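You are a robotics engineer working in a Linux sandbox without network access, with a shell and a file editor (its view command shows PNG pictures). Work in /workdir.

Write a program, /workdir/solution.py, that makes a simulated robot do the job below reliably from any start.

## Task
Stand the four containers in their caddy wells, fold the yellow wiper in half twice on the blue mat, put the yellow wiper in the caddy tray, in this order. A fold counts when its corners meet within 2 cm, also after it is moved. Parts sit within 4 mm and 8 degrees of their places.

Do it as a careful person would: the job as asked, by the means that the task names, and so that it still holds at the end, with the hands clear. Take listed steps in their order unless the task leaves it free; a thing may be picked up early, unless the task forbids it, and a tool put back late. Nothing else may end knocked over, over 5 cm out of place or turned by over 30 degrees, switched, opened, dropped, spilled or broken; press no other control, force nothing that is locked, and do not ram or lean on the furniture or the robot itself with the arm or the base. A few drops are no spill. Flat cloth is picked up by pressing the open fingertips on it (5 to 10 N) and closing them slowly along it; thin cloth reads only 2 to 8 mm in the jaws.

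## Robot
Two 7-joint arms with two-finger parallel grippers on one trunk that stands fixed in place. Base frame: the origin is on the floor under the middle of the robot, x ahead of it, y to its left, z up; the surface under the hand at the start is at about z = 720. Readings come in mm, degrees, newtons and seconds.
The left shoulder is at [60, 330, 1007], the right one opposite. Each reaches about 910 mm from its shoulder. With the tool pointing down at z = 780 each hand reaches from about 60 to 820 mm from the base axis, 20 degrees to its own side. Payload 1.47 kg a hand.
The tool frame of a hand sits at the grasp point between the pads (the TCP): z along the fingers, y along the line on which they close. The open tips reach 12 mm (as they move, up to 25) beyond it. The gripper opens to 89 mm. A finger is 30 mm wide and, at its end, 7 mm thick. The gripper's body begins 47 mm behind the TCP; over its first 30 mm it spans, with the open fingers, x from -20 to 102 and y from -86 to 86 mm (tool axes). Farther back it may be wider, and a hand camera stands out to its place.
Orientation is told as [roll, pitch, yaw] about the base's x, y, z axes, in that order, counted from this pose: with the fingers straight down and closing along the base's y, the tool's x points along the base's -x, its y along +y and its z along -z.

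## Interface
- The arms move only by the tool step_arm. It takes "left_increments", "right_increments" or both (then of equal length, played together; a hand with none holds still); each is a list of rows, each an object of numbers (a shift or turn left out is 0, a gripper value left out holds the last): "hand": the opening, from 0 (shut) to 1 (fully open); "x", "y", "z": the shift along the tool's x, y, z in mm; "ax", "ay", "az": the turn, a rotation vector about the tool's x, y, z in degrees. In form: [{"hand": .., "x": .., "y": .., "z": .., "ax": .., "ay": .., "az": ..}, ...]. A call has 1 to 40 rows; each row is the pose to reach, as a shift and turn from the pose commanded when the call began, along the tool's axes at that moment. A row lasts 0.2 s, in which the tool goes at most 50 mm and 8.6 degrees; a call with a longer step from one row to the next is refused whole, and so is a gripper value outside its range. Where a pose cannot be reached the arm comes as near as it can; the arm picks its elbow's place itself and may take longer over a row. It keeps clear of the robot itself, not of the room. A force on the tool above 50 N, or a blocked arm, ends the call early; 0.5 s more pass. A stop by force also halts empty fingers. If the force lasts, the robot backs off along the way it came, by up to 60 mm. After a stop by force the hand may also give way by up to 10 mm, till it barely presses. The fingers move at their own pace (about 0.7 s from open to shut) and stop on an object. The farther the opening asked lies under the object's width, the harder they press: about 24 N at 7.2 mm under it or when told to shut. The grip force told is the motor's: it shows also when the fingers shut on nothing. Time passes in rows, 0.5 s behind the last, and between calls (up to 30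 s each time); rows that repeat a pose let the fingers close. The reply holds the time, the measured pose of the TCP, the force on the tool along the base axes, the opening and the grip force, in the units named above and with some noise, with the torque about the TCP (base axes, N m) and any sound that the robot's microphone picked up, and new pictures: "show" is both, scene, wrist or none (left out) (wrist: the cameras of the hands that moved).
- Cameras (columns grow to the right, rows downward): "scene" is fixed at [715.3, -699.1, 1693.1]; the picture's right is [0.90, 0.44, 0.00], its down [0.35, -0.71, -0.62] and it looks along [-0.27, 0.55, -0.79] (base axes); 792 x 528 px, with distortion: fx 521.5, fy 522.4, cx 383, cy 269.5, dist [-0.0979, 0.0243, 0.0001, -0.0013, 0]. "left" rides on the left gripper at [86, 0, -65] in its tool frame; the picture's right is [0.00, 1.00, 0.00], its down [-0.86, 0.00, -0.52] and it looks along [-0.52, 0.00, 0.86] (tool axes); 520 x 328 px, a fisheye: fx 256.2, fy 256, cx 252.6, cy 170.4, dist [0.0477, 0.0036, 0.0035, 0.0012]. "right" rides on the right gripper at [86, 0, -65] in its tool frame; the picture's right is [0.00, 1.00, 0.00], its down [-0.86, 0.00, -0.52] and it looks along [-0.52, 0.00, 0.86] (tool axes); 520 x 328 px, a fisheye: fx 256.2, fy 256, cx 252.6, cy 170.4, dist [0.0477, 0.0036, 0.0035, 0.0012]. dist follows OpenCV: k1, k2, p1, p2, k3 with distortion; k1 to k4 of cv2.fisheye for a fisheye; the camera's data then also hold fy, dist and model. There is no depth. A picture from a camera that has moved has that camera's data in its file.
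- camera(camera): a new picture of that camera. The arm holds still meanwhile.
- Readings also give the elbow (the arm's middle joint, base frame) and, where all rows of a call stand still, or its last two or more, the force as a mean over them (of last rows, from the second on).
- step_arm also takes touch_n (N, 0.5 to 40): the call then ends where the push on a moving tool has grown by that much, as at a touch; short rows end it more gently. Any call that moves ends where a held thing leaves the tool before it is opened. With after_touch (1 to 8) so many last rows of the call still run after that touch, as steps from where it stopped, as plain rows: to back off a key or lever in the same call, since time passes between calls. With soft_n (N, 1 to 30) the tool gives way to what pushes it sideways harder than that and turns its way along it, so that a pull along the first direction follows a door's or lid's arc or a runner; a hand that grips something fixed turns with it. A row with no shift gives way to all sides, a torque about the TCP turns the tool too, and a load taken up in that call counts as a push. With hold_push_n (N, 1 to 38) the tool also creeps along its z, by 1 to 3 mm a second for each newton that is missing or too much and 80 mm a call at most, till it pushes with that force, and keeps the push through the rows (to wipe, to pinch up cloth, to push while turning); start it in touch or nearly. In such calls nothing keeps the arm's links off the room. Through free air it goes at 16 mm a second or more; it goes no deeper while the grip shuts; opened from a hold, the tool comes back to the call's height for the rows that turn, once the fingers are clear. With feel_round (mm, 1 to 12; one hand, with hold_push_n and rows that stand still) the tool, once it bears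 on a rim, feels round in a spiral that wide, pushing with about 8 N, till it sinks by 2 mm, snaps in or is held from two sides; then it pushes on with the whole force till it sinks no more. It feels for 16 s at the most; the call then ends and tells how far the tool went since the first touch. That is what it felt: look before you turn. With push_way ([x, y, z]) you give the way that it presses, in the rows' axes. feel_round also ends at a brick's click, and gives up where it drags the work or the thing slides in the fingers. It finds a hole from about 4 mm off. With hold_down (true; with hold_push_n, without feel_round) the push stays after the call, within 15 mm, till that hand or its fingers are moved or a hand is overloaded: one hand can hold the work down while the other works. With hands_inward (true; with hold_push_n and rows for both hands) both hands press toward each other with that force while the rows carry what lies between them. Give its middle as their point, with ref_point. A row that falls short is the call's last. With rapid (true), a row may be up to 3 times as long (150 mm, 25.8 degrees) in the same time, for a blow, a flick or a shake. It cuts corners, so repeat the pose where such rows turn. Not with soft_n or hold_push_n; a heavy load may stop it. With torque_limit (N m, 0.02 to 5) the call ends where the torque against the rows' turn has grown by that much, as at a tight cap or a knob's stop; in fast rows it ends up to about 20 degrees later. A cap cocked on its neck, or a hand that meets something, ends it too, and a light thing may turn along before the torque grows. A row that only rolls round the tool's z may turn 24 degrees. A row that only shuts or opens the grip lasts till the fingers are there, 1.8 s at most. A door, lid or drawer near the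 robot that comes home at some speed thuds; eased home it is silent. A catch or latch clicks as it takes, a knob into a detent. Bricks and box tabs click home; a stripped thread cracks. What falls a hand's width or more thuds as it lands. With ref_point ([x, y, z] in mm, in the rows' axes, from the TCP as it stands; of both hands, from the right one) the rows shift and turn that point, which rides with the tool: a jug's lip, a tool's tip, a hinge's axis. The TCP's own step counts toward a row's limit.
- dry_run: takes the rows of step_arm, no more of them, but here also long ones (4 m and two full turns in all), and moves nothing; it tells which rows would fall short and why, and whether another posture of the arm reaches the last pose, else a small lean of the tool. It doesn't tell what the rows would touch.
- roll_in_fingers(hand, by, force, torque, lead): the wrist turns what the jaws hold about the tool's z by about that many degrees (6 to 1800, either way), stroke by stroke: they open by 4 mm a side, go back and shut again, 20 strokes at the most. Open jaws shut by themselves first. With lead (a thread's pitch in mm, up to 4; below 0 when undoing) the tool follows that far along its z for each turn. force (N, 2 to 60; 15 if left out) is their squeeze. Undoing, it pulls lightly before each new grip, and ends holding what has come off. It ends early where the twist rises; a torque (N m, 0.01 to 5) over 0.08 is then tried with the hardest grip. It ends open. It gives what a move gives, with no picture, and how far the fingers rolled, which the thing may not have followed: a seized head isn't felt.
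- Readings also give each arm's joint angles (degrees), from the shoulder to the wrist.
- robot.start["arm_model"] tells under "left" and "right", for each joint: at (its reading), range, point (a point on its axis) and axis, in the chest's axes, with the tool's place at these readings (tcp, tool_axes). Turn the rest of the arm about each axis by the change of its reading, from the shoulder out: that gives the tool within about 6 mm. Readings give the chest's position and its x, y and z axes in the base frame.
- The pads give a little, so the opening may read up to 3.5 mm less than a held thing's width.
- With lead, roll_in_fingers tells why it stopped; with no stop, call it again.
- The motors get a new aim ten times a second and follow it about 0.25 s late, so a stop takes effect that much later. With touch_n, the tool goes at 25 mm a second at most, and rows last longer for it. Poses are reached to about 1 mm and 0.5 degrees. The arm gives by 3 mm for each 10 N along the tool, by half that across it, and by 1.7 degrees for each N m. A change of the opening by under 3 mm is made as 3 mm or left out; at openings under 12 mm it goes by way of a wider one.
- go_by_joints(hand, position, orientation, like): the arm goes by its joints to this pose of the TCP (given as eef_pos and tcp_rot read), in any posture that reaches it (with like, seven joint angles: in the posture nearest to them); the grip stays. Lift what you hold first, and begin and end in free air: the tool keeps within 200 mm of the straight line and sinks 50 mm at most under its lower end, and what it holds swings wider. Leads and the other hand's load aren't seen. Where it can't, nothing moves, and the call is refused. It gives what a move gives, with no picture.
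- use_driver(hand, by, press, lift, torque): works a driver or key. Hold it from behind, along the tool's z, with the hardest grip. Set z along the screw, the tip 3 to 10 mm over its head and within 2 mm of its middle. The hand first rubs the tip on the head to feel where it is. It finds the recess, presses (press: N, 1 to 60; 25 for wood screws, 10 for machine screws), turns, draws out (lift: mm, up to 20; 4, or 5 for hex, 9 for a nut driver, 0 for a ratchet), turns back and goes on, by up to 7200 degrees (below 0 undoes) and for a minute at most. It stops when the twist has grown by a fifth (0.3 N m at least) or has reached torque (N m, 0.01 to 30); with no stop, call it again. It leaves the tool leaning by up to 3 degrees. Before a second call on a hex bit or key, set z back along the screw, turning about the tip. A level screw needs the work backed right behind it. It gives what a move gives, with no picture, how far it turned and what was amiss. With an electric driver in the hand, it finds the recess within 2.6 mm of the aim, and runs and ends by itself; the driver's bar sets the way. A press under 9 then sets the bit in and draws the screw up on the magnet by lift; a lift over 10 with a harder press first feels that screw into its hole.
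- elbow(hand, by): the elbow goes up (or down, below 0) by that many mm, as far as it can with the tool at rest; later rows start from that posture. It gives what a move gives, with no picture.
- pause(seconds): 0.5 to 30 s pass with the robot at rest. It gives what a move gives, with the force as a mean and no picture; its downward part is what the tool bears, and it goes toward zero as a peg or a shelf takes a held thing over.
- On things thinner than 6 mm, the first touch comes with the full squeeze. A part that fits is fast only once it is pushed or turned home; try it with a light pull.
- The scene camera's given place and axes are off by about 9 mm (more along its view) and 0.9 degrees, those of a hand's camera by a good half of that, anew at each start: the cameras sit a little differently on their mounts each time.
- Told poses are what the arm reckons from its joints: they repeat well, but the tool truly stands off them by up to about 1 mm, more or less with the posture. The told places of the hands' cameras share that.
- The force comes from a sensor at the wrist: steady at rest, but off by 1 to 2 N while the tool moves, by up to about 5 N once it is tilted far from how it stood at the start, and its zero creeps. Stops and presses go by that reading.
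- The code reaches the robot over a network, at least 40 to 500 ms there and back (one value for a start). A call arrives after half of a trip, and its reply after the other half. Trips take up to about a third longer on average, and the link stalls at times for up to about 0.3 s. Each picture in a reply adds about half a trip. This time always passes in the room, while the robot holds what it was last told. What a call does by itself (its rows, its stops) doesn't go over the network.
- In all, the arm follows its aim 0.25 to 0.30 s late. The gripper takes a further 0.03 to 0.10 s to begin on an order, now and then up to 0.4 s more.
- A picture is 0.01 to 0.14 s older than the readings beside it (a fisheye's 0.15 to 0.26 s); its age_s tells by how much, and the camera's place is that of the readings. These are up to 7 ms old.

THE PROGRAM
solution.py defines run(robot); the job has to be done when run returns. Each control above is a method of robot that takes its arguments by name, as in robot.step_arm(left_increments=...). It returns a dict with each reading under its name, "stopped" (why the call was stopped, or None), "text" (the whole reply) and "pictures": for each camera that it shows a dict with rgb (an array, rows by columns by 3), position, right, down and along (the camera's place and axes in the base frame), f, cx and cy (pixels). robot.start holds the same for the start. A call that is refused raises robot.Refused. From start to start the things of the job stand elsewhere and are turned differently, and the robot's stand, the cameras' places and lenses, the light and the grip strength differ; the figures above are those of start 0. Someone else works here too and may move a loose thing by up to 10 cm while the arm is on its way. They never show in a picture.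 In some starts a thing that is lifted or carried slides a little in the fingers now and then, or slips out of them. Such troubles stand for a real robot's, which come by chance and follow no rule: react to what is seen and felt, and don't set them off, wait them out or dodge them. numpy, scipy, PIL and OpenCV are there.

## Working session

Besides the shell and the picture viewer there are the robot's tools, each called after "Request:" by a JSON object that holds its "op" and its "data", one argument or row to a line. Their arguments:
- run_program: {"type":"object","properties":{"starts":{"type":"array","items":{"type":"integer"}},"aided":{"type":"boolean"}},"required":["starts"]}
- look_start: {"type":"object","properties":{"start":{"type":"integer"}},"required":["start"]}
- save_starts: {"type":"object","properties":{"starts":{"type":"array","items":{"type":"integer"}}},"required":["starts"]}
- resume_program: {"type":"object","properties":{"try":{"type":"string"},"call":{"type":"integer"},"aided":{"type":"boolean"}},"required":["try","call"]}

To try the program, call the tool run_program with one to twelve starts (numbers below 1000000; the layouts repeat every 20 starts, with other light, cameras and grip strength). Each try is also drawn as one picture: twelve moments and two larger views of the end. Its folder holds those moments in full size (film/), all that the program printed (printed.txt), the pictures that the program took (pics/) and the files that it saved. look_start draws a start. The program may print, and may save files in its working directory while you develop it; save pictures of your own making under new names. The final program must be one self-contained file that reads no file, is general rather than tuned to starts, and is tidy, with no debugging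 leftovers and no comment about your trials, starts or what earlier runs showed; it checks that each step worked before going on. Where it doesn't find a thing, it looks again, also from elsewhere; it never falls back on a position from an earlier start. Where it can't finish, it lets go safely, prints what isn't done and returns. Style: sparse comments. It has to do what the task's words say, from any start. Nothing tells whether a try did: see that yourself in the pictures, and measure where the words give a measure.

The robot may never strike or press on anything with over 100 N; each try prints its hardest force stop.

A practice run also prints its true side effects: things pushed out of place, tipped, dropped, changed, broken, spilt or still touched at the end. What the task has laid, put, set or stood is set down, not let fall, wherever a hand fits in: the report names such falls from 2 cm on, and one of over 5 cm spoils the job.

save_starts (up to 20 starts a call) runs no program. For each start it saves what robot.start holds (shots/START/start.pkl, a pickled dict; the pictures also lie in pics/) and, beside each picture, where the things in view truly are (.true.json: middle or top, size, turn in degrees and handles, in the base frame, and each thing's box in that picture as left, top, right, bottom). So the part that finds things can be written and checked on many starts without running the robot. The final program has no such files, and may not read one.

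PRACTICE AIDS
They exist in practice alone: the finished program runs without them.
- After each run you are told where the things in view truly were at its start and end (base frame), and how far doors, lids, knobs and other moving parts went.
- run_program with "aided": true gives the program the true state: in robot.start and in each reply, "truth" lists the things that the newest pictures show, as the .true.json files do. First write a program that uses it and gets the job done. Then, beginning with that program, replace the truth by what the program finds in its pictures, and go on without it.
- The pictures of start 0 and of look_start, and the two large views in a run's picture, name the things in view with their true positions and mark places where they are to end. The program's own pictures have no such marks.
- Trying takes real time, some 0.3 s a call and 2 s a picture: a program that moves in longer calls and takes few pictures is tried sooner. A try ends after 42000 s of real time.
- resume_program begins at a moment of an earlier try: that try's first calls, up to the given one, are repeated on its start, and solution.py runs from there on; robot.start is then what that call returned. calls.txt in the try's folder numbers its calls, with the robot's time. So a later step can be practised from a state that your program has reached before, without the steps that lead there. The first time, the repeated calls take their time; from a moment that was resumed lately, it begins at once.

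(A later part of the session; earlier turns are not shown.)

```bash
cd /workdir && sed -n 330,660p src/p4_cloth.py; cat dev/m2.py dev/m3.py dev/dbg.py
```

```text
            hang = hang._replace(left=185, right=0)
        hang = hang._replace(gap=gap, splay=high.splay, **{newest: np.clip(getattr(take, newest), inward - 40, inward + 40)})
        wiper.sweep([take, take._replace(height=50, splay=high.splay), high, hang], 130)
        return self.stretch(hang)

    def lay(self, hang, anchor):
        """Draw the hanging wiper over the bench's edge onto the mat."""
        wiper = self.wiper
        right = wiper.lane + (55 if anchor == "right" else max(140 - hang.gap, -85))
        start = hang._replace(y=right + hang.gap / 2, splay=splay_for(hang.gap))
        end = start._replace(x=min(wiper.near_edge + 325, 725 - np.clip(hang.gap - 280, 0, 70)), height=20)
        if "right" not in self.holding:
            start, end = start._replace(y=start.y - 270), end._replace(y=end.y - 40)
        self.arms.raise_elbows(self.holding)
        wiper.sweep([hang, *wiper.over_the_edge(start, 120), end], hands=self.holding)
        wiper.spot = np.array(shifted(end, -135)[:2])
        return end

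    def put_down(self, hand, end):
        """Let go of a hold, brushing it outward so that it comes to lie flat."""
        self.arms.grip([hand], 11 + self.arms.width(hand))
        clear = pair_poses(shifted(end, 24, gap=end.gap + 48, height=12))[hand]
        self.arms.move({hand: within_reach(hand, clear)}, speed=40)
        self.wiper.release([hand], 34)
        del self.holding[hand]

    def draw_aside(self, anchor):
        """Swing the trailing end toward the free hand, and leave the cloth slack.

        An edge that was held at both ends lies folded over as a flap; turning the held corner inward undoes that fold.
        """
        side, tip = SIDE[anchor], fingertips(self.arms.pose(anchor))[:2]
        way, yaw = np.clip(self.wiper.lane + 350 - tip[1], 40, 170), 180 + side * (60 if self.flapped else -125)
        out, slack = (over_mat(tip + [x, side * y], 20, yaw) for x, y in ((-15, way), (-27, way - 17)))
        self.wiper.draw(anchor, [out, tilted(slack, (0, -22 * (anchor == "left")))])

    def look_beside(self, anchor):
        wiper, hand = self.wiper, OTHER[anchor]
        spot = np.array([max(wiper.near_edge + 160, 420), self.arms.pose(anchor).y - 240 * SIDE[anchor]])
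        self.arms.raise_elbows()
        view = self.bench.look_from({hand: within_reach(hand, view_pose(spot, 400, 180))})[hand]
        outline = Outline(view, spot, wiper.near_edge)
        show(outline)  #D
        return outline

    @staticmethod
    def crossing(outline, length):
        """The pair at both sides of the wiper, this far from its near edge; None unless that edge lies whole."""
        tips = sorted((c.tip for c in outline.corners() if c.quality > 0.4), key=lambda tip: tip[0])[:2]
        if len(tips) < 2 or abs(norm(tips[0] - tips[1]) - CLOTH + 3) > 10:
            return None
        ends = []
        for tip, way in zip(sorted(tips, key=lambda tip: -tip[1]), (-1, 1)):
            side = np.roll(outline.points, -norm(outline.points - tip).argmin(), 0)[::way]
            ends.append(side[np.argmax(norm(side - tip) > length - 1)])
        left, right = ends
        return Pair(*(left + right) / 2, bearing(left - right), norm(left - right) - 28, 8, 180, 180)

    def midline(self, outline):
        """The pair at both ends of the middle line, if the wiper lies flat to well beyond it."""
        take, beyond = (self.crossing(outline, length) for length in (CLOTH / 2, 205))
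        if take: note("  midline?", self.crossing(outline, 1).gap + 28, take.gap + 28, beyond.gap + 28, np.array(take))  #D
        flat = take and all(CLOTH - short < pair.gap + 28 < CLOTH + 4 for pair, short in ((take, 18), (beyond, 23)))
        return take if flat and self.wiper.can_take(take) else None

    def hemline(self, outline):
        take = self.crossing(outline, CLOTH / 8)
        wide = take and take.gap > 235 and outline.mask.sum() > 0.6 * CLOTH ** 2
        return take if wide and self.wiper.can_take(take) else None

    def turn_over(self, take):
        """Lift the wiper along its near edge, so that it hangs without pleats, and lay it out from there."""
        wiper = self.wiper
        wiper.pinch(pair_poses(take))
        self.holding = dict.fromkeys(HANDS, 1.0)
        hang = take._replace(x=take.x + 40, line=90, gap=CLOTH - 30, height=275)
        wiper.sweep([wiper.pair(), take._replace(gap=hang.gap, height=50), hang])
        peek("turn hang")  #D
        self.lay(hang, "left")
        self.holding = {}
        wiper.release(HANDS, 34)

    def hand_over(self):
        """Lay the wiper out from the new hold, and keep only the better hold unless a whole edge has come to lie."""
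        hang, anchor = self.hang(), max(self.holding, key=self.holding.get)
        peek("hang")  #D
        end, self.span, self.flapped = self.lay(hang, anchor), hang.gap, False
        if len(self.holding) == 2:
            self.put_down(OTHER[anchor], end)
            if 185 < end.gap < 300:
                outline = self.look_beside(anchor)
                self.flapped = end.gap < 255 and outline.depth.max() > 85
                note("  FLAP", self.flapped, outline.depth.max(), bool(self.hemline(outline)))  #D
                if self.hemline(outline):
                    self.put_down(anchor, end)
        if self.holding:
            self.draw_aside(anchor)

    def round(self, known):
        """Take a new hold and lay the wiper out again, unless it is ready to be folded."""
        if self.holding:
            self.passes += 1
            if self.passes > 6:
                raise Trouble("a pleat does not come out")
            anchor, = self.holding
            outline = self.look_beside(anchor)
            note("  BULK", outline.depth.max())  #D
            if outline.depth.max() > BUNDLE_RADIUS:
                self.take(self.next_holds(outline, anchor))
            elif self.passes > 1 and self.wiper.reads([anchor], TOP_LAYER):
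                # What is rolled up between two hands unrolls when it hangs from one.
                self.passes = 0
            else:
                raise Trouble("the wiper lies in a bundle")
        else:
            outline, self.passes = self.wiper.look(), 0
            if take := self.midline(outline):
                return take
            if take := self.hemline(outline):
                return self.turn_over(take)
            self.take(self.first_holds(outline, known))
        return self.hand_over()

    def run(self, known):
        """Spread the wiper, beginning with a known hold if there is one; gives the pair that takes it for the first fold."""
        self.holding = {}
        for count in range(SPREAD_ROUNDS):
            note("ROUND", count, "t", self.arms.state["t"], self.holding); time_up(self.arms.state["t"] + (0 if count else 150))  #D
            try:
                if take := self.round([] if count else known):
                    return take
            except Trouble as trouble:
                note("TROUBLE", str(trouble), self.arms.state["t"]); dump(self.arms)  #D
                print(f"Taking the wiper anew, since {trouble}.")
                self.holding = {}
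                self.wiper.let_go()
        raise Trouble("the wiper does not lie flat")


class Folding:
    """Folds the wiper in half by lifting it at both ends of the fold line and laying the halves down together."""

    def __init__(self, wiper):
        self.wiper, self.arms = wiper, wiper.arms

    def gather(self, take, opening, push, widths):
        """Pinch the fold line, and again if a ridge has jammed in the fingers or lacks a layer."""
        wiper = self.wiper
        wiper.pinch(pair_poses(take), opening, push)
        for change in (-4, 2):
            if not wiper.reads(HANDS, widths):
                wiper.unpinch(HANDS, opening)
                wiper.pinch(pair_poses(take), opening + change, push)

    def first(self, take):
        """Leaves a strip that points away from the robot, with the fold on its right."""
        wiper = self.wiper
        self.gather(take, PINCH_OPENING, 8, ONE_LAYER)
        hang = take._replace(height=158, gap=CLOTH - 30)
        wiper.sweep([wiper.pair(), hang], 80)
        peek("fold hang")  #D
        radius, pivot = 228, max(wiper.lane - 20, wiper.near_edge - 320)
        high, low, _ = wiper.over_the_edge(hang._replace(y=pivot + radius), 55)
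        arc = [Pair(*((low.x, pivot) + radius * heading(line)), line, *low[3:]) for line in np.linspace(90, 12, 14)]
        end = shifted(arc[-1], 50, height=12, lean=-25)
        wiper.sweep([hang, high, low], 120)
        wiper.sweep([*arc, end], 90)
        wiper.release(HANDS)
        wiper.spot = np.array(shifted(end, -62)[:2])

    def strip_middle(self):
        """The pair at both ends of the line across the strip's middle."""
        outline = self.wiper.look()
        middle, turn, size = outline.rectangle()
        flaw = np.abs((np.abs(turned(outline.points - middle, -turn)) - size / 2).max(1)).max()
        spans("strip flaw %.1f" % flaw, turn, None, False)  #D
        if np.any(np.abs(size - [CLOTH, CLOTH / 2 - 2]) > 8) or flaw > 8:
            raise Trouble("the first fold is uneven")
        return Pair(*(middle - 2 * heading(turn + 90)), turn + 90, 114, 3, 180, 0, splay=1)

    def second(self):
        """Leaves a packet with the new fold on its far side. A wide pinch takes both layers alike."""
        wiper, take = self.wiper, self.strip_middle()
        variant()  #D
        self.gather(take, WIDE_OPENING, 6, TWO_LAYERS)
        wiper.bench.look("left"); spans("pinched v%d" % _D["n"], take.line - 90, take[:2], False)  #D
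        hang = take._replace(height=150, splay=4)
        high, low, _ = wiper.over_the_edge(hang._replace(y=wiper.lane + 40), 55)
        laid = [shifted(low, ahead, height=13, lean=-30) for ahead in (130, 260)]
        wiper.sweep([take, hang, high, low, shifted(low, 70), *laid], 80)
        wiper.release(HANDS)
        wiper.spot = np.array(shifted(laid[-1], -50)[:2])


class Packet:
    """The twice folded wiper. Its diagonal runs from the closed corner to the tip, where the four loose ones lie."""

    def __init__(self, wiper):
        self.wiper, self.arms, self.bench = wiper, wiper.arms, wiper.bench
        self.diagonal = 135.0
        self.outline = self.tip = self.stagger = None

    def is_square(self):
        self.outline = outline = self.wiper.look()
        _, turn, size = outline.rectangle()
        self.diagonal += wrap(turn + 45 - self.diagonal, 90)
        self.tip = outline.tips(self.diagonal).mean(0)
        inside = self.tip - 30 * heading(self.diagonal)
        width = sum(np.median(outline.extent(inside, self.diagonal + way, [-6, 0, 6])) for way in (-45, 135))
        self.stagger = max(width - CLOTH / 2 + 4, 0)
        note("  PACKET size", size, "stagger", self.stagger, "heel", norm(np.subtract(*outline.tips(self.diagonal + 90))), "diagonal", self.diagonal, "true", stack3(self))  #D
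        return np.all(np.abs(size - CLOTH / 2) < 14)

    def at_tip(self, depth, height):
        return over_mat(self.tip - depth * heading(self.diagonal), height, self.diagonal)

    def measure(self, hand):
        """How far the corners are fanned out, seen from above, and how far one stands up, seen from low down."""
        bench, out, ground = self.bench, heading(self.diagonal), self.bench.ground(self.tip) + 1
        self.wiper.make_room([OTHER[hand]], self.tip[1])
        poses = view_pose(self.tip - 22 * out, 175, self.diagonal), view_pose(self.tip - 165 * out, 80, self.diagonal, -25)
        above, low = (bench.look_from({hand: within_reach(hand, pose)}, rise=False)[hand] for pose in poses)
        self.arms.rise([hand], 800)
        top, side = (Outline(v, self.tip, self.wiper.near_edge, ground, palest) for v, palest in ((above, 0.2), (low, 0.14)))
        tips = top.tips(self.diagonal)
        self.tip = tips.mean(0)
        seen = side.extent(low.origin[:2], self.diagonal, np.arange(-24, 25, 2)).max(initial=1)
        curl = (1 - ((tips - low.origin[:2]) @ out).max() / seen) * (low.origin[2] - ground)
        spread = norm(tips[0] - tips[1])
        fan = max(spread, self.stagger, spread / 2 + top.setback(self.tip, self.diagonal))
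        note("  MEASURE v%d fan" % _D["n"], spread, "curl", curl, "back", top.setback(self.tip, self.diagonal), "true", stack3(self))  #D
        return fan if top.is_plain(self.tip, self.diagonal) else np.inf, abs(curl)

    def smooth(self):
        """Stroke corners that stand up down toward the tip."""
        for depth, height, speed in ((36, 50, 200), (36, 11, 90), (8, 8, 40)):
            self.arms.go({"left": self.at_tip(depth, height)._replace(yaw=self.diagonal + 90)}, speed=speed, opening=0)
        self.arms.send({"left": [{"z": 0.0}] * 8}, hold_push_n=1.8)
        self.arms.rise(["left"], 800)

    def tidy(self):
        """Bring the four corners together; tells whether they meet."""
        fan, curl = self.measure("left")
        for limit in (9, 12):
            if curl > limit and fan < 16:
                self.smooth()
                fan, curl = self.measure("left")
        return np.hypot(fan, curl) < 20

    def store(self):
        """Draw the wiper by its closed corner low over the rim into the tray; tells whether it lies there folded."""
        wiper, bench = self.wiper, self.bench
        spot = self.outline.tips(self.diagonal + 180).mean(0) + 13 * heading(self.diagonal)
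        wiper.make_room(["left"], spot[1])
        bench.look_at_caddy()
        wiper.pinch({"right": over_mat(spot, 6, self.diagonal)}, 70, 4)
        wiper.draw("right", [over_mat(spot, 30, self.diagonal)], 50)
        for goal in bench.caddy[:2] + turned([(-45, 190), (-40, -20), (-10, -58), (36, -72)], bench.caddy[2]):
            way, track = bearing(spot - goal), []
            spots = np.linspace(spot, goal, int(norm(goal - spot) / 14) + 2)
            for spot in spots[1:]:
                self.diagonal += np.degrees(norm(spots[1] - spots[0]) / 125) * np.sin(np.radians(way - self.diagonal))
                track.append(within_reach("right", tilted(over_mat(spot, 36, self.diagonal), (12, 0)), 180))
            wiper.spot = spot + 85 * heading(self.diagonal)
            if self.arms.play({"right": track}) or not wiper.held("right"):
                raise Trouble("the wiper slipped out")
        wiper.draw("right", [track[-1]._replace(z=track[-1].z - 24)], 40)
        wiper.release(["right"], 40)
        return self.is_square() and bench.in_tray(self.outline.points, -4).all() and np.hypot(*self.measure("right")) < 17.5


def fold_and_store(bench):
    """Tells whether the wiper lies folded in the tray; a fold that has not come out is shaken open and made again."""
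    wiper = Wiper(bench)
    spreading, folding, loose = Spreading(wiper), Folding(wiper), []
    for _ in range(FOLD_TRIES):
        try:
            take = spreading.run(loose)
            note("FLAT", wiper.arms.state["t"])  #D
            folding.first(take)
            folding.second()
            packet = Packet(wiper)
            if packet.is_square() and packet.tidy() and packet.is_square() and packet.store() and go_on():
                return True
            note("REDO", wiper.arms.state["t"])  #D
            loose = [Hold(packet.tip + 66 * heading(packet.diagonal - 135), packet.diagonal, 50, 0.0)]
        except Trouble as trouble:
            note("TROUBLE", str(trouble), wiper.arms.state["t"]); dump(wiper.arms)  #D
            print(f"Trying again, since {trouble}.")
            loose = []
            wiper.let_go()
    return False


# ---------------------------------------------------------------- the job

def do_job(bench, to_do):
    """Work off the steps in their order, striking each from the list once it is seen to be done."""
    for shift in (0, 70, -40, 130):
        try:
            bench.survey(shift)
            break
        except Trouble as trouble:
            print(f"Looking again, since {trouble}.")
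    else:
        raise Trouble("the mat and the caddy were not found")
    containers = Containers(bench)
    containers.run()
    save_bench(bench); note("CLOTH", len(bench.seated), bench.arms.state["t"], bench.middle, bench.caddy)  #D
    for container in bench.seated:
        del to_do[container]
    if len(bench.seated) == len(CONTAINERS) and fold_and_store(bench):
        del to_do["wiper"]
        containers.confirm()
        to_do.update({c: f"the {c.name} has left its well" for c in CONTAINERS if c not in bench.seated})


def run(robot):
    bench = Bench(robot)
    to_do = {c: f"the {c.name} does not stand in its well" for c in CONTAINERS}
    to_do["wiper"] = "the wiper does not lie folded in the tray"
    try:
        do_job(bench, to_do)
    except (Trouble, robot.Refused) as trouble:
        print(f"Giving up, since {trouble}.")
        Containers(bench).empty_hands()
    bench.arms.park(HANDS)
    note("RESULT", not to_do, bench.arms.state["t"])  #D
    print("Not done: " + "; ".join(to_do.values()) + "." if to_do else "Done.")
SPREAD_ROUNDS, FOLD_TRIES, FOLDS_WANTED, TIME_CAP, VARIANTS = 24, 14, 3, 1350, [6]
_run = run
def run(robot):
    try:
        _run(robot)
    except TimeUp:
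        note("RESULT timeup")
    except Exception as t:
        import traceback; note("CRASH", traceback.format_exc()[-900:])
    note("wall", time.time() - _D["t0"])
_rng = np.random.default_rng(my_start())
_carry = Containers.carry
_left = [3]
def carry(self, hand, container, goal, heights):
    if hand == "right" and heights is OVER_WELLS and _left[0] and _rng.random() < 0.6 and norm(np.subtract(goal[:2], self.arms.pose(hand)[:2])) > 100:
        _left[0] -= 1
        way = self.route(hand, container, goal, heights)
        self.arms.go({hand: way[0]}, speed=80)
        path = np.vstack([np.linspace(a, b, int(norm(np.subtract(a[:3], b[:3])) / 32) + 2)[1:] for a, b in zip(way, way[1:])])
        k = max(len(path) - 1 - int(_rng.integers(0, 11)), 0)
        rows = self.arms.rows(hand, path[:k + 3][:40])
        try:
            self.arms.play({hand: path[:max(k - 2, 1)]})
            rows = self.arms.rows(hand, path[max(k - 2, 1):k + 3])
            for r in rows[min(1, len(rows) - 1):]: r["hand"] = (2 * container.radius + 5) / JAW_SPAN
            self.arms.send({hand: rows})
        except Trouble:
            pass
        self.arms.grip([hand], 2 * container.radius + 5)
        self.bench.standing[container] = path[k, :2]
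        raise Trouble("test drop at %s" % path[k, :2].round())
    _carry(self, hand, container, goal, heights)
Containers.carry = carry
def fold_and_store(bench): return False
_run = run
def run(robot):
    try:
        _run(robot)
    except Exception as t:
        import traceback; note("CRASH", traceback.format_exc()[-900:])


import pickle, time
np.set_printoptions(precision=1, suppress=True, linewidth=200)
_log = open("log.txt", "w")
_D = dict(n=0, truth={}, t0=time.time())
def note(*a):
    print(*[("%.2f" % x if isinstance(x, (float, np.floating)) else x) for x in a], file=_log, flush=True)
def keep(hand, reply, mount):
    _D["n"] += 1
    for t in reply.get("truth") or []:
        _D["truth"][t["name"]] = t
    pickle.dump((reply["pictures"][hand], mount, reply.get("truth")), open("v%03d_%s.pkl" % (_D["n"], hand), "wb"))
def off(c, spot):
    t = _D["truth"].get(c.name)
    return "v%d" % _D["n"], (np.round(spot - t["centre"][:2], 1).tolist() if t else None)
def corners_true():
    t = _D["truth"].get("yellow wiper")
    return np.array(t["own_corners"]) if t else None
def tell(tag):
    C = corners_true()
    if C is not None:
        note("  T", tag, str(C.astype(int).tolist()).replace(" ", ""), "d", str(np.r_[norm(C - np.roll(C, -1, 0)), norm(C[:2] - C[2:])].round().astype(int).tolist()).replace(" ", ""), _D["truth"]["yellow wiper"]["lies_open"])
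def peek(tag):
    if _D.get("aided"):
        r = _D["robot"].camera(camera="scene")
        for t in r.get("truth") or []:
            _D["truth"][t["name"]] = t
        tell(tag)
_look = Bench.look
def _look2(self, hand):
    _D["robot"], _D["aided"] = self.robot, "truth" in self.robot.start
    _D["view"] = _look(self, hand)
    return _D["view"]
Bench.look = _look2
def show(o):
    import sys; tag = sys._getframe(2).f_code.co_name; tag = sys._getframe(3).f_code.co_name if tag == 'look' else tag
    v = _D["view"]; c = o.middle; H = 225
    im = np.ascontiguousarray(v.sample(v.rgb, lift(plane_grid(c, H, 1.0), 722))[::-1, ::-1, ::-1]).astype(np.uint8)
    px = lambda p: (int(round(H - (p[1] - c[1]))), int(round(H - (p[0] - c[0]))))
    for k in o.corners():
        cv2.putText(im, "%d" % (k.quality * 100), px(k.tip - 16 * k.legs.sum(0) + [-5, 10]), 0, .5, (255, 255, 255), 1)
    C = corners_true()
    for i, p in enumerate(C if C is not None else []):
        cv2.circle(im, px(p), 2, (0, 0, 255), -1); cv2.putText(im, str(i), px(p + [3, -3, 0]), 0, .5, (0, 0, 255), 1)
    cv2.putText(im, "v%d %s (%d,%d)" % (_D["n"], tag, *c), (3, 16), 0, .55, (0, 255, 0), 2)
    cv2.imwrite("c%03d.png" % _D["n"], im)
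    tell("v%d %s" % (_D["n"], tag))
def save_bench(b):
    pickle.dump((b.mounts, b.middle, b.caddy, b.heap, b.gains, b.ends), open("bench.pkl", "wb"))
def load_bench(robot, path):
    b = Bench(robot)
    b.arms.state = robot.pause(seconds=0.5)
    b.mounts, b.middle, b.caddy, b.heap, *more = pickle.load(open(path, "rb"))
    if more: b.gains, b.ends = more
    b.seated = set(CONTAINERS)
    _D["robot"], _D["aided"] = robot, "truth" in robot.start
    return b
def pairs_true(tag):
    C = corners_true()
    if C is not None:
        note("  P", tag, {"%d%d" % (i, j): (C[i] - C[j]).astype(int).tolist() for i in range(4) for j in range(i) if norm(C[i] - C[j]) < 70})
def dump(arms, tag=""):
    note("  DUMP", tag, arms.state["stopped"], [l for l in arms.state["text"].split("\n") if not l.startswith(("left_", "right_", "chest", "t:", "left joints", "right joints"))])
    for h in HANDS:
        note("    ", h, np.array(arms.pose(h)), arms.read(h, "joint angles"), arms.read(h, "elbow"), arms.width(h))
def pick_case(cases, first):
    import os
    case = cases[int(os.path.basename(os.getcwd())[:3]) - first]
    note("case", case)
    return case
def short(arms):
    for l in arms.state["text"].split("\n"):
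        if "out of reach" in l or "left the tool" in l or "blocked" in l:
            note("  SHORT", l.replace("out of reach, approached as far as the arm can", "")[:150], [np.round(arms.pose(h)).astype(int).tolist() for h in HANDS], "t", arms.state["t"])
def stack_true(p):
    C = corners_true()
    return None if C is None else (turned(C[:, :2] - p.tip, -p.diagonal).T.round().astype(int).tolist(), round(true_gap()))
def true_gap():
    C = corners_true()
    return norm(C[:, None] - C).max()
def closeups(p):
    if not p.bench.in_tray(p.middle, -60) and p.fan < 50 and np.all(np.abs(p.size - 148) < 28):
        for d in (-130, 0, 130):
            p.arms.move({"right": within_reach("right", view_pose(p.tip + d * heading(p.diagonal), 165, p.diagonal + 90))}, rest=2, speed=240)
            p.bench.look("right")
        note("  closeups", _D["n"] - 2)
def my_start():
    import os
    return int(os.getcwd().split("start")[-1])
def stack3(p):
    C = corners_true()
    if C is None: return None
    d = C - C.mean(0)
    return np.vstack([turned(d[:, :2], -p.diagonal).T, C[:, 2] - 720]).round().astype(int).tolist(), round(true_gap())
def nearest_true(tip):
    C = corners_true()
    if C is None: return None
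    d = norm(C[:, :2] - tip)
    return int(d.argmin()), np.sort(d)[:2].round().tolist()
def along_true(tip, turn):
    C = corners_true()
    return None if C is None else ((C[:, :2] - tip) @ heading(turn)).round().tolist()
def spans(tag, turn, centre=None, look=True):
    if not _D.get("aided"): return
    if look and tag != "strip":
        for t in _D["robot"].camera(camera="scene").get("truth") or []: _D["truth"][t["name"]] = t
    C = corners_true(); L = turned(C[:, :2] - (C[:, :2].mean(0) if centre is None else centre), -turn)
    note("  LOCAL", tag, str(np.c_[L, C[:, 2] - 720].round().astype(int).tolist()).replace(" ", ""))
def variant():
    _D["folds"] = _D.get("folds", 0) + 1
    v = VARIANTS[(_D["folds"] + my_start()) % len(VARIANTS)]
    note("VARIANT", v)
    return v
def go_on():
    note("PASSED", _D["folds"])
    return _D["folds"] >= FOLDS_WANTED
class TimeUp(Exception): pass
def time_up(t):
    if t > TIME_CAP: raise TimeUp()
FOLDS_WANTED, TIME_CAP, VARIANTS = 1, 1e9, [76]
def by_side():
    return my_start() % 2
```

```bash
cd /workdir && cut -c1-230 runs/148_start89/log.txt | grep -v "elbow\|  see \|likeness" | head -150
```

```text
survey {'left': [1.04, 1.0, 0.98], 'right': [1.02, 1.0, 1.0]} {'left': array([-0.2, -3.2, -4. , -0.2,  0.1, -0.2]), 'right': array([ 3.1, -4.2, -5.8, -0.3,  0.6, -0. ])} 479.28 [ 419.8 -289.9   -0. ]
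STAND duster can 19.60
  over duster can [407.9 232.2] 0.88 ('v7', [1.9, 0.2])
  near duster can [407.9 232.6] 0.93 ('v8', [1.9, 0.6]) yaw 210.00 gap 26.47
  grip right 40.50 27.5 [ 0.  -0.1  0.1]
TROUBLE test drop at [ 544. -270.] [ 380.8  550.  1019.8  179.8   -0.2    0. ] [ 559.9 -325.9  880.3  270.1    0.1   -0.1] 46.00
  seated? duster can [-6.3  4.5] 0.53
  lying? duster can [ 438.3 -207. ] 182.00 1.00 ('v11', [0.3, 1.0])
STAND duster can 57.30
  lying? duster can [ 437.3 -208. ] 182.00 1.00 ('v12', [-0.7, 0.0])
  lying? duster can [ 470.9 -512.3] 90.00 0.99 ('v13', [-1.1, -1.3])
  over duster can [ 472.  -490.9] 0.89 ('v14', [1.0, 0.1])
  near duster can [ 472.8 -490.3] 0.90 ('v15', [1.8, 0.7]) yaw 210.00 gap 100.00
  grip right 40.70 23.6 [ 0.1  0.5 -0.1]
  route [[473.0, -490.0, 880.0, 210.0, 0.0, 0.0], [516.0, -408.0, 880.0, 240.0, 0.0, 0.0], [559.0, -326.0, 880.0, 270.0, 0.0, 0.0]]
  sag 0
  sag 0
  caddy [ 3.  -0.5 -0. ] 0.24
  route [[559.0, -326.0, 880.0, 270.0, 0.0, 0.0], [561.0, -330.0, 880.0, 270.0, 0.0, 0.0], [563.0, -333.0, 880.0, 270.0, 0.0, 0.0]]
  sag 1
  sag 0
  caddy [ 0.1 -0.1  0. ] 0.57
  down True [-0.2  0.5 -0.1  0.1 -0.1 -0.1] [ 0.2  0.5 -0.2]
STAND rinse bottle 147.50
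  over rinse bottle [328.2 243.6] 0.99 ('v23', [0.2, 0.6])
  near rinse bottle [328.3 244.1] 0.98 ('v24', [0.3, 1.1]) yaw 270.00 gap 100.00
  grip right 48.90 25.9 [ 0.1  0.4 -0.2]
TROUBLE test drop at [458. -11.] [ 380.8  550.  1019.9  179.8   -0.2    0. ] [484.6 -61.7 883.8 270.7  -0.2  -0.2] 167.30
  seated? rinse bottle [-18.2  -0.6] 0.24
  lying? rinse bottle [443.7  42. ] 245.00 0.00 ('v27', [8.7, 18.0])
STAND rinse bottle 182.70
  over rinse bottle [431.2  22.1] 1.00 ('v28', [-3.8, -1.9])
  near rinse bottle [429.7  20.7] 1.00 ('v29', [-5.3, -3.3]) yaw 210.00 gap 54.00
  grip right 49.10 26.5 [ 0.  -0.1  2.5]
  route [[430.0, 20.0, 884.0, 210.0, 0.0, 0.0], [496.0, -98.0, 884.0, 240.0, 0.0, 0.0], [562.0, -216.0, 884.0, 270.0, 0.0, 0.0]]
  sag 1
  sag 0
  caddy [-0.  -0.8 -0. ] 0.34
  down True [ 0.4 -0.4 27.2 -0.1 -0.2 -0.1] [0.3 0.3 0. ]
  sag 0
  feel [-3.2  0.2 -1.5  0.2 -0.5 -0.8] 290.0, -90.0]
the right tool went since the first touch: [-3.7, 0.7, -28.7]
chest position: [0.0, 0.1, 1007.0]
chest axes: [[1.0, 0.0, 0.0], [0.0, 1.0, 0.0], [0.0, 0.0, 1.0]]
stopped in row 2 (right hand): it sank and bears again, or is held from two sides; the commanded pose is now the measured one
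STAND swab canister 226.60
  over swab canister [602.3 321.3] 0.96 ('v35', [0.3, -1.7])
  near swab canister [602.6 321.3] 0.98 ('v36', [0.6, -1.7]) yaw 180.00 gap 31.84
  grip left 32.30 27.5 [ 0.  -0.1 -0.9]
  route [[603.0, 321.0, 824.0, 180.0, 0.0, 0.0], [564.0, 243.0, 824.0, 180.0, 0.0, 0.0], [524.0, 165.0, 824.0, 180.0, 0.0, 0.0]]
  sag 0
  sag 0
  set True 0.30 [ 0.  -0.2 -0.6]
  over swab canister [525.1 166.3] 0.94 ('v40', [0.1, 0.3])
  near swab canister [524.9 166.9] 0.97 ('v41', [-0.1, 0.9]) yaw 270.00 gap 57.56
  grip right 32.30 27.6 [0.1 0.3 0. ]
  route [[525.0, 168.0, 874.0, 270.0, 0.0, 0.0], [544.0, -113.0, 982.0, 270.0, 0.0, 0.0], [563.0, -393.0, 982.0, 270.0, 0.0, 0.0]]
  sag 0
  sag 0
  caddy [-2.1  3.7  1.1] 0.20
  down True [ 0.3  0.  30.6 -0.3  0.1  0.1] [-0.1  0.3 -0.1]
  sag 0
  feel [ 0.5  0.2 30.4 -0.4 -0.2  0.1] 18.2, -1.7, 45.2, -95.8]
right joints allow a turn about the tool's z of: [310.0, -120.0]
the right tool went since the first touch: [0.2, 0.1, -0.2]
chest position: [-0.1, 0.2, 1007.0]
chest axes: [[1.0, 0.0, 0.0001], [0.0, 1.0, -0.0001], [-0.0001, 0.0001, 1.0]]
  sag 0
  feel [ 0.8  9.1  0.5 -0.2  1.3 -0.4] 310.0, -120.0]
the right tool went since the first touch: [0.2, 8.4, -29.8]
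chest position: [0.0, 0.1, 1007.0]
chest axes: [[1.0, 0.0, 0.0], [0.0, 1.0, 0.0], [0.0, 0.0, 1.0]]
stopped in row 2 (right hand): it sank and bears again, or is held from two sides; the commanded pose is now the measured one
STAND lens fluid vial 330.50
  over lens fluid vial [314.5 407.7] 0.86 ('v48', [0.5, -1.3])
  near lens fluid vial [314.9 407.6] 0.90 ('v49', [0.9, -1.4]) yaw 180.00 gap 100.00
  grip left 22.80 27.4 [-0.1 -0.1 -0.7]
  route [[315.0, 407.0, 819.0, 180.0, 0.0, 0.0], [315.0, 346.0, 819.0, 180.0, 0.0, 0.0], [314.0, 285.0, 819.0, 180.0, 0.0, 0.0]]
  sag 0
  sag 0
  set True -0.20 [-0.4  0.2 -0.8]
  over lens fluid vial [315.  286.7] 0.88 ('v53', [1.0, 0.7])
  near lens fluid vial [314.8 287.3] 0.92 ('v54', [0.8, 1.3]) yaw 270.00 gap 100.00
  grip right 22.80 23.3 [ 0.   0.5 -0.8]
  route [[316.0, 287.0, 869.0, 270.0, 0.0, 0.0], [509.0, -265.0, 869.0, 180.0, 0.0, 0.0], [563.0, -277.0, 869.0, 90.0, 0.0, 0.0]]
  sag 0
  sag 0
  caddy [-2.4  2.9  0.5] 0.29
  down True [ 0.7  0.5 29.9  0.1  0.2  0. ] [-0.7  0.5 -0.8]
  sag 45
  caddy [-2.5  3.2  0.6] 0.39
  seated? duster can [-0.   2.2] 0.93
  seated? rinse bottle [-0.7  3.5] 0.97
  seated? swab canister [0.6 3.4] 0.91
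  seated? lens fluid vial [-20. -20.] 0.24
  caddy [-0.6  0.7  0.9] 0.61
  seated? lens fluid vial [-18.7 -18.8] 0.24
  caddy [0.2 0.1 0.1] 0.55
  seated? lens fluid vial [ 6.3 -1.4] 0.18
  seated? lens fluid vial [-16. -16.] 0.00
  seated? lens fluid vial [-16. -16.] 0.00
  seated? lens fluid vial [-9.   7.2] 0.26
  lying? lens fluid vial [ 424.1 -384. ] 155.00 0.99 ('v66', [4.1, -4.0])
STAND lens fluid vial 432.00
  clear? swab canister 138.61 0.00
  clear? duster can 148.50 0.00
  clear? rinse bottle 220.22 0.00
  lying? lens fluid vial [ 419.1 -380. ] 155.00 1.00 ('v67', [-0.9, -0.0])
TROUBLE the lens fluid vial is not in the fingers [ 381.5  550.8 1021.3  179.7   -0.2   -0.3] [ 419.5 -379.4  766.9  155.4    0.     0. ] 449.90
  seated? lens fluid vial [-19. -20.] 0.24
  lying? lens fluid vial [ 420.3 -381. ] 155.00 1.00 ('v69', [0.3, -1.0])
STAND lens fluid vial 463.40
  clear? swab canister 142.46 0.00
  clear? duster can 150.86 0.00
  clear? rinse bottle 220.15 0.00
  lying? lens fluid vial [ 421.3 -381. ] 154.00 1.00 ('v70', [1.3, -1.0])
  SHORT stopped in row 1 (right hand): the held thing left the tool; the commanded pose is now the measured one [[382, 551, 1021, 180, 0, 0], [422, -381, 766, 154, 0, 0]] t 481.30
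  SHORT stopped in row 2 (right hand): the held thing left the tool; the commanded pose is now the measured one [[382, 551, 1021, 180, 0, 0], [421, -380, 805, 154, 0, 0]] t 482.30
TROUBLE a move ended early (stopped in row 2 (right hand): the held thing left the tool; the comma [ 381.5  550.9 1021.3  179.8   -0.2   -0.3] [ 421.4 -380.5  804.9  154.2    0.2   -0.1] 482.30
  seated? lens fluid vial [-19. -20.] 0.24
  lying? lens fluid vial [ 420.9 -378.7] 154.00 1.00 ('v72', [-0.1, -0.7])
STAND lens fluid vial 494.40
  clear? swab canister 141.90 0.00
  clear? duster can 149.40 0.00
  clear? rinse bottle 217.91 0.00
  lying? lens fluid vial [ 419.9 -377.7] 154.00 1.00 ('v73', [-1.1, 0.3])
  lying? lens fluid vial [ 491.3 -512. ] 134.00 0.99 ('v74', [1.3, -1.0])
TROUBLE the lens fluid vial is not in the fingers [ 381.5  550.7 1021.3  179.7   -0.2   -0.3] [ 474.  -493.5  750.6  134.    45.2    0.1] 538.60
  seated? lens fluid vial [-20.5 -12.6] 0.24
  lying? lens fluid vial [ 583.6 -492.9] 121.00 0.97 ('v76', [2.6, 0.1])
STAND lens fluid vial 552.70
  clear? swab canister 109.28 31.65
  clear? duster can 168.69 31.65
  clear? rinse bottle 285.93 31.65
  SHORT right hand : row 7 (row 7: joint 6, 7 at its end (1 is at the shoulder); short by 7.0 mm and 7.0 degrees) [[381, 551, 1021, 180, 0, 0], [586, -491, 915, 136, 5, 0]] t 559.40
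  lying? lens fluid vial [ 581.5 -492.9] 124.00 0.99 ('v77', [0.5, 0.1])
  SHORT right hand : row 1 (row 1: joint 6, 7 at its end (1 is at the shoulder); short by 6.0 mm and 6.0 degrees) [[382, 551, 1021, 180, 0, 0], [585, -492, 913, 135, 5, 0]] t 562.70
TROUBLE a move ended early (out of reach) [ 381.5  550.7 1021.3  179.7   -0.2   -0.3] [ 584.6 -491.6  913.4  134.9    4.7   -0.4] 562.70
  seated? lens fluid vial [-11.7  10.3] 0.23
  lying? lens fluid vial [ 583.6 -492.9] 121.00 0.97 ('v79', [2.6, 0.1])
STAND lens fluid vial 574.40
  clear? swab canister 109.28 31.65
  clear? duster can 168.69 31.65
  clear? rinse bottle 285.93 31.65
  SHORT right hand : row 7 (row 7: joint 6, 7 at its end (1 is at the shoulder); short by 7.0 mm and 8.0 degrees) [[382, 551, 1021, 180, 0, 0], [587, -491, 915, 136, 5, 0]] t 580.80
  lying? lens fluid vial [ 581.5 -492.9] 124.00 0.99 ('v80', [0.5, 0.1])
  SHORT right hand : row 1 (row 1: joint 6, 7 at its end (1 is at the shoulder); short by 6.0 mm and 6.0 degrees) [[382, 551, 1021, 180, 0, 0], [586, -491, 914, 135, 5, 0]] t 584.70
TROUBLE a move ended early (out of reach) [ 381.5  550.7 1021.3  179.7   -0.2   -0.3] [ 586.1 -491.3  914.1  135.1    4.9    0.1] 584.70
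  seated? lens fluid vial [-2.7 -4.4] 0.16
  lying? lens fluid vial [ 581.4 -493. ] 124.00 0.99 ('v82', [0.4, -0.0])
```

```bash
cd /workdir && cut -c1-230 runs/148_start102/log.txt | grep -v "elbow\|  see \|likeness\|sag\|route" | head -190
```

```text
survey {'left': [1.0, 1.0, 1.02], 'right': [1.05, 1.0, 0.99]} {'left': array([-1. , -0.3,  3.9, -0.1, -0.1, -0.2]), 'right': array([  0.3,   2.6, -16.4,   0. ,   0.2,   0.2])} 529.16 [ 470.2 -440.     0.1]
STAND duster can 21.30
  over duster can [475.9   4.7] 0.81 ('v9', [-0.1, 0.7])
  near duster can [475.8   5.1] 0.84 ('v10', [-0.2, 1.1]) yaw 270.00 gap 74.74
  grip right 40.00 21.9 [-0.1 -0.2  0.3]
TROUBLE test drop at [ 568. -325.] [ 380.7  550.6 1018.9  180.1   -0.2    0.2] [ 584.9 -384.8  879.9  269.9   -0.2    0.1] 43.60
  seated? duster can [-13.4  -4.4] 0.40
  lying? duster can [ 414.8 -271.6] 259.00 1.00 ('v13', [1.8, 3.4])
STAND duster can 54.30
  lying? duster can [ 414.3 -271.4] 260.00 1.00 ('v14', [1.3, 3.6])
  lying? duster can [516.1  52. ] 135.00 1.00 ('v15', [0.1, -2.0])
  over duster can [502.7  66.7] 0.88 ('v16', [1.7, -0.3])
  near duster can [503.1  67.2] 0.88 ('v17', [2.1, 0.2]) yaw 210.00 gap 90.58
  grip right 40.70 18.1 [-0.2  0.1  0.5]
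TROUBLE the duster can slipped [ 381.4  549.3 1019.   179.8    0.3    0.1] [502.   67.7 879.9 209.9   0.    0. ] 141.60
  seated? duster can [-16. -16.] 0.00
  lying? duster can [451.4  51.8] 19.00 0.00 ('v21', [-49.6, -14.2])
STAND rinse bottle 160.80
  over rinse bottle [535.  231.6] 0.98 ('v22', [1.0, -1.4])
  near rinse bottle [534.8 232.2] 0.98 ('v23', [0.8, -0.8]) yaw 180.00 gap 31.32
  grip left 49.20 21.6 [ 0.1 -0.3  0.5]
  set True 0.50 [ 0.1  0.2 -1.9]
  over rinse bottle [483.9 194.8] 0.99 ('v27', [-0.1, 0.8])
  near rinse bottle [484.  194.8] 0.99 ('v28', [-0.0, 0.8]) yaw 270.00 gap 89.83
  grip right 49.20 21.4 [0.  0.2 0.5]
TROUBLE test drop at [ 591. -176.] [ 381.7  549.1 1019.3  180.1    0.     0.1] [ 596.6 -236.2  883.9  269.8    0.     0.2] 209.40
  seated? rinse bottle [-18.1 -16. ] 0.24
  lying? rinse bottle [668.2 -82. ] 26.00 0.98 ('v31', [0.2, 1.0])
STAND lens fluid vial 221.10
  over lens fluid vial [695.3 252.2] 0.91 ('v32', [-1.7, 0.2])
  near lens fluid vial [695.8 252.2] 0.95 ('v33', [-1.2, 0.2]) yaw 40.00 gap 18.41
  grip left 23.30 21.6 [-0.1 -0.1  0.3]
  set True -0.40 [0.1 0.2 0.1]
  over lens fluid vial [607.2  75. ] 0.83 ('v37', [1.2, 0.0])
  near lens fluid vial [607.3  75.7] 0.89 ('v38', [1.3, 0.7]) yaw 230.00 gap 32.75
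  grip right 23.30 21.8 [-0.1  0.   0.5]
  caddy [ 0.2 -0.4  0. ] 0.65
  down True [ 0.1 -0.1 -0.4 -0.2 -0.1  0.1] [0.2 0.4 0.7]
STAND swab canister 281.50
  over swab canister [510.1 350.1] 0.95 ('v43', [0.1, -0.9])
  near swab canister [510.1 350.1] 0.97 ('v44', [0.1, -0.9]) yaw 180.00 gap 100.00
  grip left 31.80 21.0 [0.1 0.2 0. ]
  set True 0.30 [-0.1  0.4  0.3]
  over swab canister [469.9 211.2] 0.95 ('v48', [-0.1, 1.2])
  near swab canister [469.6 211.8] 0.96 ('v49', [-0.4, 1.8]) yaw 270.00 gap 87.92
  grip right 31.80 21.7 [0.1 0.1 0.5]
TROUBLE test drop at [ 592. -443.] [ 380.8  549.1 1020.2  180.     0.     0.1] [ 603.8 -505.3  981.7  270.    -0.2    0.1] 329.60
  seated? swab canister [ 2.8 -6.3] 0.24
  lying? swab canister [ 454.6 -376.6] 220.00 0.99 ('v52', [-0.4, -0.6])
STAND swab canister 340.60
  clear? lens fluid vial 160.97 11.77
  lying? swab canister [ 454.1 -377.5] 220.00 1.00 ('v53', [-0.9, -1.5])
  lying? swab canister [500.5 208.3] 135.00 1.00 ('v54', [-0.5, -1.7])
  SHORT stopped in row 5 (left hand): the held thing left the tool; the commanded pose is now the measured one [[485, 224, 814, 135, 45, 0], [380, -480, 1020, 180, 0, 0]] t 396.20
TROUBLE a move ended early (stopped in row 5 (left hand): the held thing left the tool; the comman [485.2 223.8 813.6 134.9  45.    0.2] [ 380.3 -479.8 1020.1  179.9    0.    -0.1] 396.20
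  seated? swab canister [-16. -16.] 0.00
  lying? swab canister [502.2 205. ] 134.00 1.00 ('v56', [0.2, -1.0])
STAND rinse bottle 407.30
  clear? lens fluid vial 342.83 41.53
  lying? rinse bottle [665.6 -81.3] 26.00 0.96 ('v57', [-2.4, 1.7])
  SHORT right hand : row 12 (row 12: the arm would meet the other arm; short by 25.0 mm and 1.0 degrees) [[686, -50, 893, 26, -3, -9], [609, -152, 916, 206, 2, -2]] t 422.00
TROUBLE a move ended early (out of reach) [685.6 -49.8 892.7  25.6  -3.   -8.7] [ 608.8 -151.5  915.8  206.1    2.4   -1.7] 422.00
  SHORT left hand : row 1 (row 1: the arm would meet the other arm; short by 9.0 mm and 0.0 degrees) [[686, -51, 911, 24, -4, -9], [611, -149, 922, 208, 5, -4]] t 426.00
  SHORT stopped in row 1 (left hand): the arm was blocked (hand on the other arm); the commanded pose is now the measured one [[686, -51, 911, 24, -4, -9], [611, -149, 922, 208, 5, -4]] t 426.00
  seated? rinse bottle [-11.6  20.9] 0.16
  lying? rinse bottle [667.5 -83. ] 25.00 0.97 ('v59', [-0.5, 0.0])
STAND duster can 442.40
  over duster can [499.9  66.8] 0.83 ('v60', [-1.1, 0.8])
  near duster can [500.   67.6] 0.79 ('v61', [-1.0, 1.6]) yaw 310.00 gap 100.00
  grip right 40.30 22.1 [0.  0.2 0.4]
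  caddy [-0.3 -0.8 -0. ] 0.47
  down True [0.3 0.4 0.7 0.  0.3 0.1] [0.2 0.1 0.6]
STAND swab canister 476.80
  clear? lens fluid vial 633.99 100.00
  clear? duster can 689.15 100.00
  lying? swab canister [501.2 205. ] 134.00 1.00 ('v66', [-0.8, -1.0])
  SHORT stopped in row 5 (left hand): the held thing left the tool; the commanded pose is now the measured one [[486, 220, 814, 134, 45, 0], [380, -479, 1020, 180, 0, 0]] t 495.90
TROUBLE a move ended early (stopped in row 5 (left hand): the held thing left the tool; the comman [485.6 220.1 814.5 134.3  44.8   0.1] [ 380.2 -479.1 1019.6  179.6    0.2    0.2] 495.90
  seated? swab canister [-16. -16.] 0.00
  lying? swab canister [508.2 200. ] 132.00 1.00 ('v68', [0.2, -2.0])
  seated? rinse bottle [-11.3  21.1] 0.16
  lying? rinse bottle [668.5 -82. ] 26.00 0.99 ('v70', [0.5, 1.0])
STAND swab canister 522.40
  clear? lens fluid vial 628.06 100.00
  clear? duster can 683.30 100.00
  lying? swab canister [506.2 201. ] 132.00 1.00 ('v71', [-1.8, -1.0])
  lying? swab canister [516.5 167.8] 90.00 1.00 ('v72', [-1.5, -0.2])
  SHORT stopped in row 5 (left hand): the held thing left the tool; the commanded pose is now the measured one [[517, 189, 822, 90, 45, 0], [382, -480, 1020, 180, 0, 0]] t 574.50
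TROUBLE a move ended early (stopped in row 5 (left hand): the held thing left the tool; the comman [517.  189.4 821.7  90.3  44.9   0.1] [ 381.6 -480.1 1020.3  179.9   -0.2   -0.1] 574.50
  seated? swab canister [-16. -16.] 0.00
  lying? swab canister [559.2 153. ] 87.00 1.00 ('v74', [-0.8, -2.0])
STAND rinse bottle 589.10
  clear? lens fluid vial 342.93 41.20
  clear? duster can 398.11 41.20
  lying? rinse bottle [664.8 -81.9] 26.00 0.97 ('v75', [-3.2, 1.1])
  SHORT right hand : row 12 (row 12: the arm would meet the other arm; short by 25.0 mm and 1.0 degrees) [[683, -49, 890, 26, -3, -8], [608, -152, 915, 206, 2, -2]] t 603.60
TROUBLE a move ended early (out of reach) [683.4 -49.4 889.5  26.2  -2.6  -8.2] [ 607.8 -152.3  915.   206.2    2.4   -1.5] 603.60
  SHORT right hand : row 1 (row 1: the arm would meet the other arm; short by 9.0 mm and 0.0 degrees) [[683, -51, 900, 25, -2, -9], [609, -154, 919, 206, 3, -2]] t 607.20
  seated? swab canister [-16. -16.] 0.00
  lying? swab canister [560.2 154. ] 87.00 1.00 ('v77', [0.2, -1.0])
  seated? rinse bottle [-13.6  21.1] 0.16
  lying? rinse bottle [668.5 -83. ] 25.00 1.00 ('v79', [0.5, 0.0])
STAND rinse bottle 639.60
  clear? lens fluid vial 341.95 41.58
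  clear? duster can 397.12 41.58
  lying? rinse bottle [665.8 -81.9] 26.00 0.95 ('v80', [-2.2, 1.1])
  SHORT right hand : row 12 (row 12: the arm would meet the other arm; short by 23.0 mm and 1.0 degrees) [[688, -48, 888, 24, -4, -9], [612, -152, 918, 206, 2, -2]] t 658.20
TROUBLE a move ended early (out of reach) [688.2 -47.7 888.2  24.5  -3.8  -8.8] [ 612.5 -152.5  917.6  206.2    2.3   -1.9] 658.20
  SHORT stopped in row 1 (left hand): the arm was blocked (hand on the other arm); the commanded pose is now the measured one [[688, -47, 888, 24, -3, -9], [613, -152, 917, 207, 3, -3]] t 659.50
  seated? rinse bottle [-16. -16.] 0.00
  lying? rinse bottle [667.6 -83.3] 25.00 0.98 ('v82', [-0.4, -0.3])
STAND swab canister 677.40
  clear? lens fluid vial 575.94 100.00
  clear? duster can 631.65 100.00
  lying? swab canister [558.2 153. ] 86.00 1.00 ('v83', [-1.8, -2.0])
  over swab canister [561.1 188.7] 0.96 ('v84', [0.1, -0.3])
  near swab canister [561.9 188.4] 0.97 ('v85', [0.9, -0.6]) yaw 180.00 gap 100.00
  grip left 31.80 21.6 [-0.3  0.  -0.2]
  set True -0.70 [-0.6  0.3  0.1]
  over swab canister [542.6 135.4] 0.94 ('v89', [-0.4, 0.4])
  near swab canister [542.9 135.7] 0.96 ('v90', [-0.1, 0.7]) yaw 270.00 gap 100.00
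  grip right 32.60 21.9 [ 0.  -0.2  2.7]
  caddy [-0.8 -1.   0.2] 0.27
  down True [ 0.  -0.7 26.5  0.   0.3 -0.1] [-0.2 -0.2  0.9]
STAND rinse bottle 769.10
  clear? lens fluid vial 341.49 10.18
  clear? duster can 396.68 10.18
  clear? swab canister 456.02 10.18
  lying? rinse bottle [666.6 -84.3] 25.00 1.00 ('v96', [-1.4, -1.3])
  lying? rinse bottle [539.3  52.2] 270.00 0.97 ('v97', [0.3, 2.2])
  over rinse bottle [541.3  51.3] 1.00 ('v98', [0.3, 0.3])
  near rinse bottle [541.4  51.1] 0.99 ('v99', [0.4, 0.1]) yaw 270.00 gap 100.00
  grip right 48.80 21.2 [0.  0.2 0.6]
  SHORT stopped in row 7 (right hand): the held thing left the tool; the commanded pose is now the measured one [[381, 551, 1018, 180, 0, 0], [611, -358, 885, 270, 0, 0]] t 849.20
TROUBLE a move ended early (stopped in row 7 (right hand): the held thing left the tool; the comma [ 381.   550.9 1017.5  179.7    0.2    0. ] [ 610.8 -358.5  885.2  270.5   -0.1    0.1] 849.20
  seated? rinse bottle [14.3  2.7] 0.07
  seated? rinse bottle [ 3.  14.6] 0.40
  lying? rinse bottle [ 599.4 -350.8] 132.00 0.98 ('v104', [-8.6, -15.8])
STAND rinse bottle 863.70
  clear? lens fluid vial 69.75 0.00
  over lens fluid vial [ 609.5 -420.9] 0.81 ('v105', [0.5, 1.1])
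  near lens fluid vial [ 609.8 -420.8] 0.81 ('v106', [0.8, 1.2]) yaw 270.00 gap 15.27
TROUBLE the hand met something over the lens fluid vial [ 381.   550.9 1017.5  179.7    0.2    0. ] [ 610.4 -420.5  823.9  270.4   -0.3   -0.2] 874.90
  seated? rinse bottle [4.1 4.4] 0.64
STAND rinse bottle 881.60
STAND lens fluid vial 881.60
  over lens fluid vial [ 610.  -421.7] 0.81 ('v108', [1.0, 0.3])
  near lens fluid vial [ 610.4 -421.3] 0.81 ('v109', [1.4, 0.7]) yaw 210.00 gap 0.00
TROUBLE the hand met something over the lens fluid vial [ 381.   551.  1017.5  179.7    0.2    0. ] [ 610.5 -420.4  801.9  209.9    0.     0.1] 889.00
  seated? lens fluid vial [-0.7 -2.2] 0.99
STAND lens fluid vial 896.20
  caddy [-0.9 -0.7 -0.1] 0.62
  seated? swab canister [-1.  -0.7] 0.94
  seated? duster can [-0.4 -1. ] 0.92
  seated? rinse bottle [-15.4  12.5] 0.47
  seated? lens fluid vial [ 0.4 -2.2] 0.98
  caddy [-0.6 -1.2 -0.2] 0.57
  seated? rinse bottle [-17.4   5.8] 0.36
  caddy [-0.8 -1.1 -0.1] 0.51
  seated? rinse bottle [-18.5  21.5] 0.48
  seated? rinse bottle [-16. -16.] 0.00
  seated? rinse bottle [-16. -16.] 0.00
  seated? rinse bottle [-16. -16.] 0.00
  seated? rinse bottle [ 9.7 -8.8] 0.95
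  lying? rinse bottle [ 567.6 -374. ] 63.00 0.00 ('v118', [-40.4, -38.0])
STAND rinse bottle 936.90
  over rinse bottle [ 592.2 -295.9] 0.97 ('v119', [-15.8, 40.1])
  over rinse bottle [ 587.1 -347.3] 0.85 ('v120', [-20.9, -11.3])
  over rinse bottle [ 596.3 -318.8] 1.00 ('v121', [-11.7, 17.2])
  over rinse bottle [ 596.7 -338.2] 0.74 ('v122', [-11.3, -2.2])
TROUBLE the rinse bottle is not where it was seen [ 380.7  549.6 1019.8  179.8   -0.1   -0.1] [ 595.6 -318.4  899.4  159.6    0.1   -0.1] 951.30
  seated? rinse bottle [ 3.4 21.5] 0.51
  lying? rinse bottle [ 530.3 -345.3] 8.00 1.00 ('v124', [-77.7, -9.3])
STAND rinse bottle 961.10
  clear? lens fluid vial 108.87 14.01
  clear? duster can 152.71 14.01
  clear? swab canister 206.27 14.01
  lying? rinse bottle [ 546.3 -350.6] -2.00 0.00 ('v125', [-61.7, -14.6])
TROUBLE the rinse bottle does not lie where it was seen [ 380.5  550.6 1019.7  179.8   -0.1   -0.1] [ 530.4 -346.2  900.5  188.4    0.2    0.2] 966.30
  seated? rinse bottle [ 3.9 21.5] 0.51
  lying? rinse bottle [ 530.  -345.4] 8.00 1.00 ('v127', [-78.0, -9.4])
STAND rinse bottle 978.10
  clear? lens fluid vial 109.03 14.95
  clear? duster can 152.77 14.95
  clear? swab canister 206.27 14.95
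  lying? rinse bottle [ 539.8 -350.7] -2.00 0.00 ('v128', [-68.2, -14.7])
TROUBLE the rinse bottle does not lie where it was seen [ 380.4  550.6 1019.7  179.8   -0.1   -0.1] [ 534.6 -343.8  900.3  187.6   -0.1   -0.1] 983.40
  seated? rinse bottle [ 3.  13.5] 0.41
  lying? rinse bottle [ 599.9 -349.7] 136.00 0.99 ('v130', [-8.1, -13.7])
STAND rinse bottle 994.70
```

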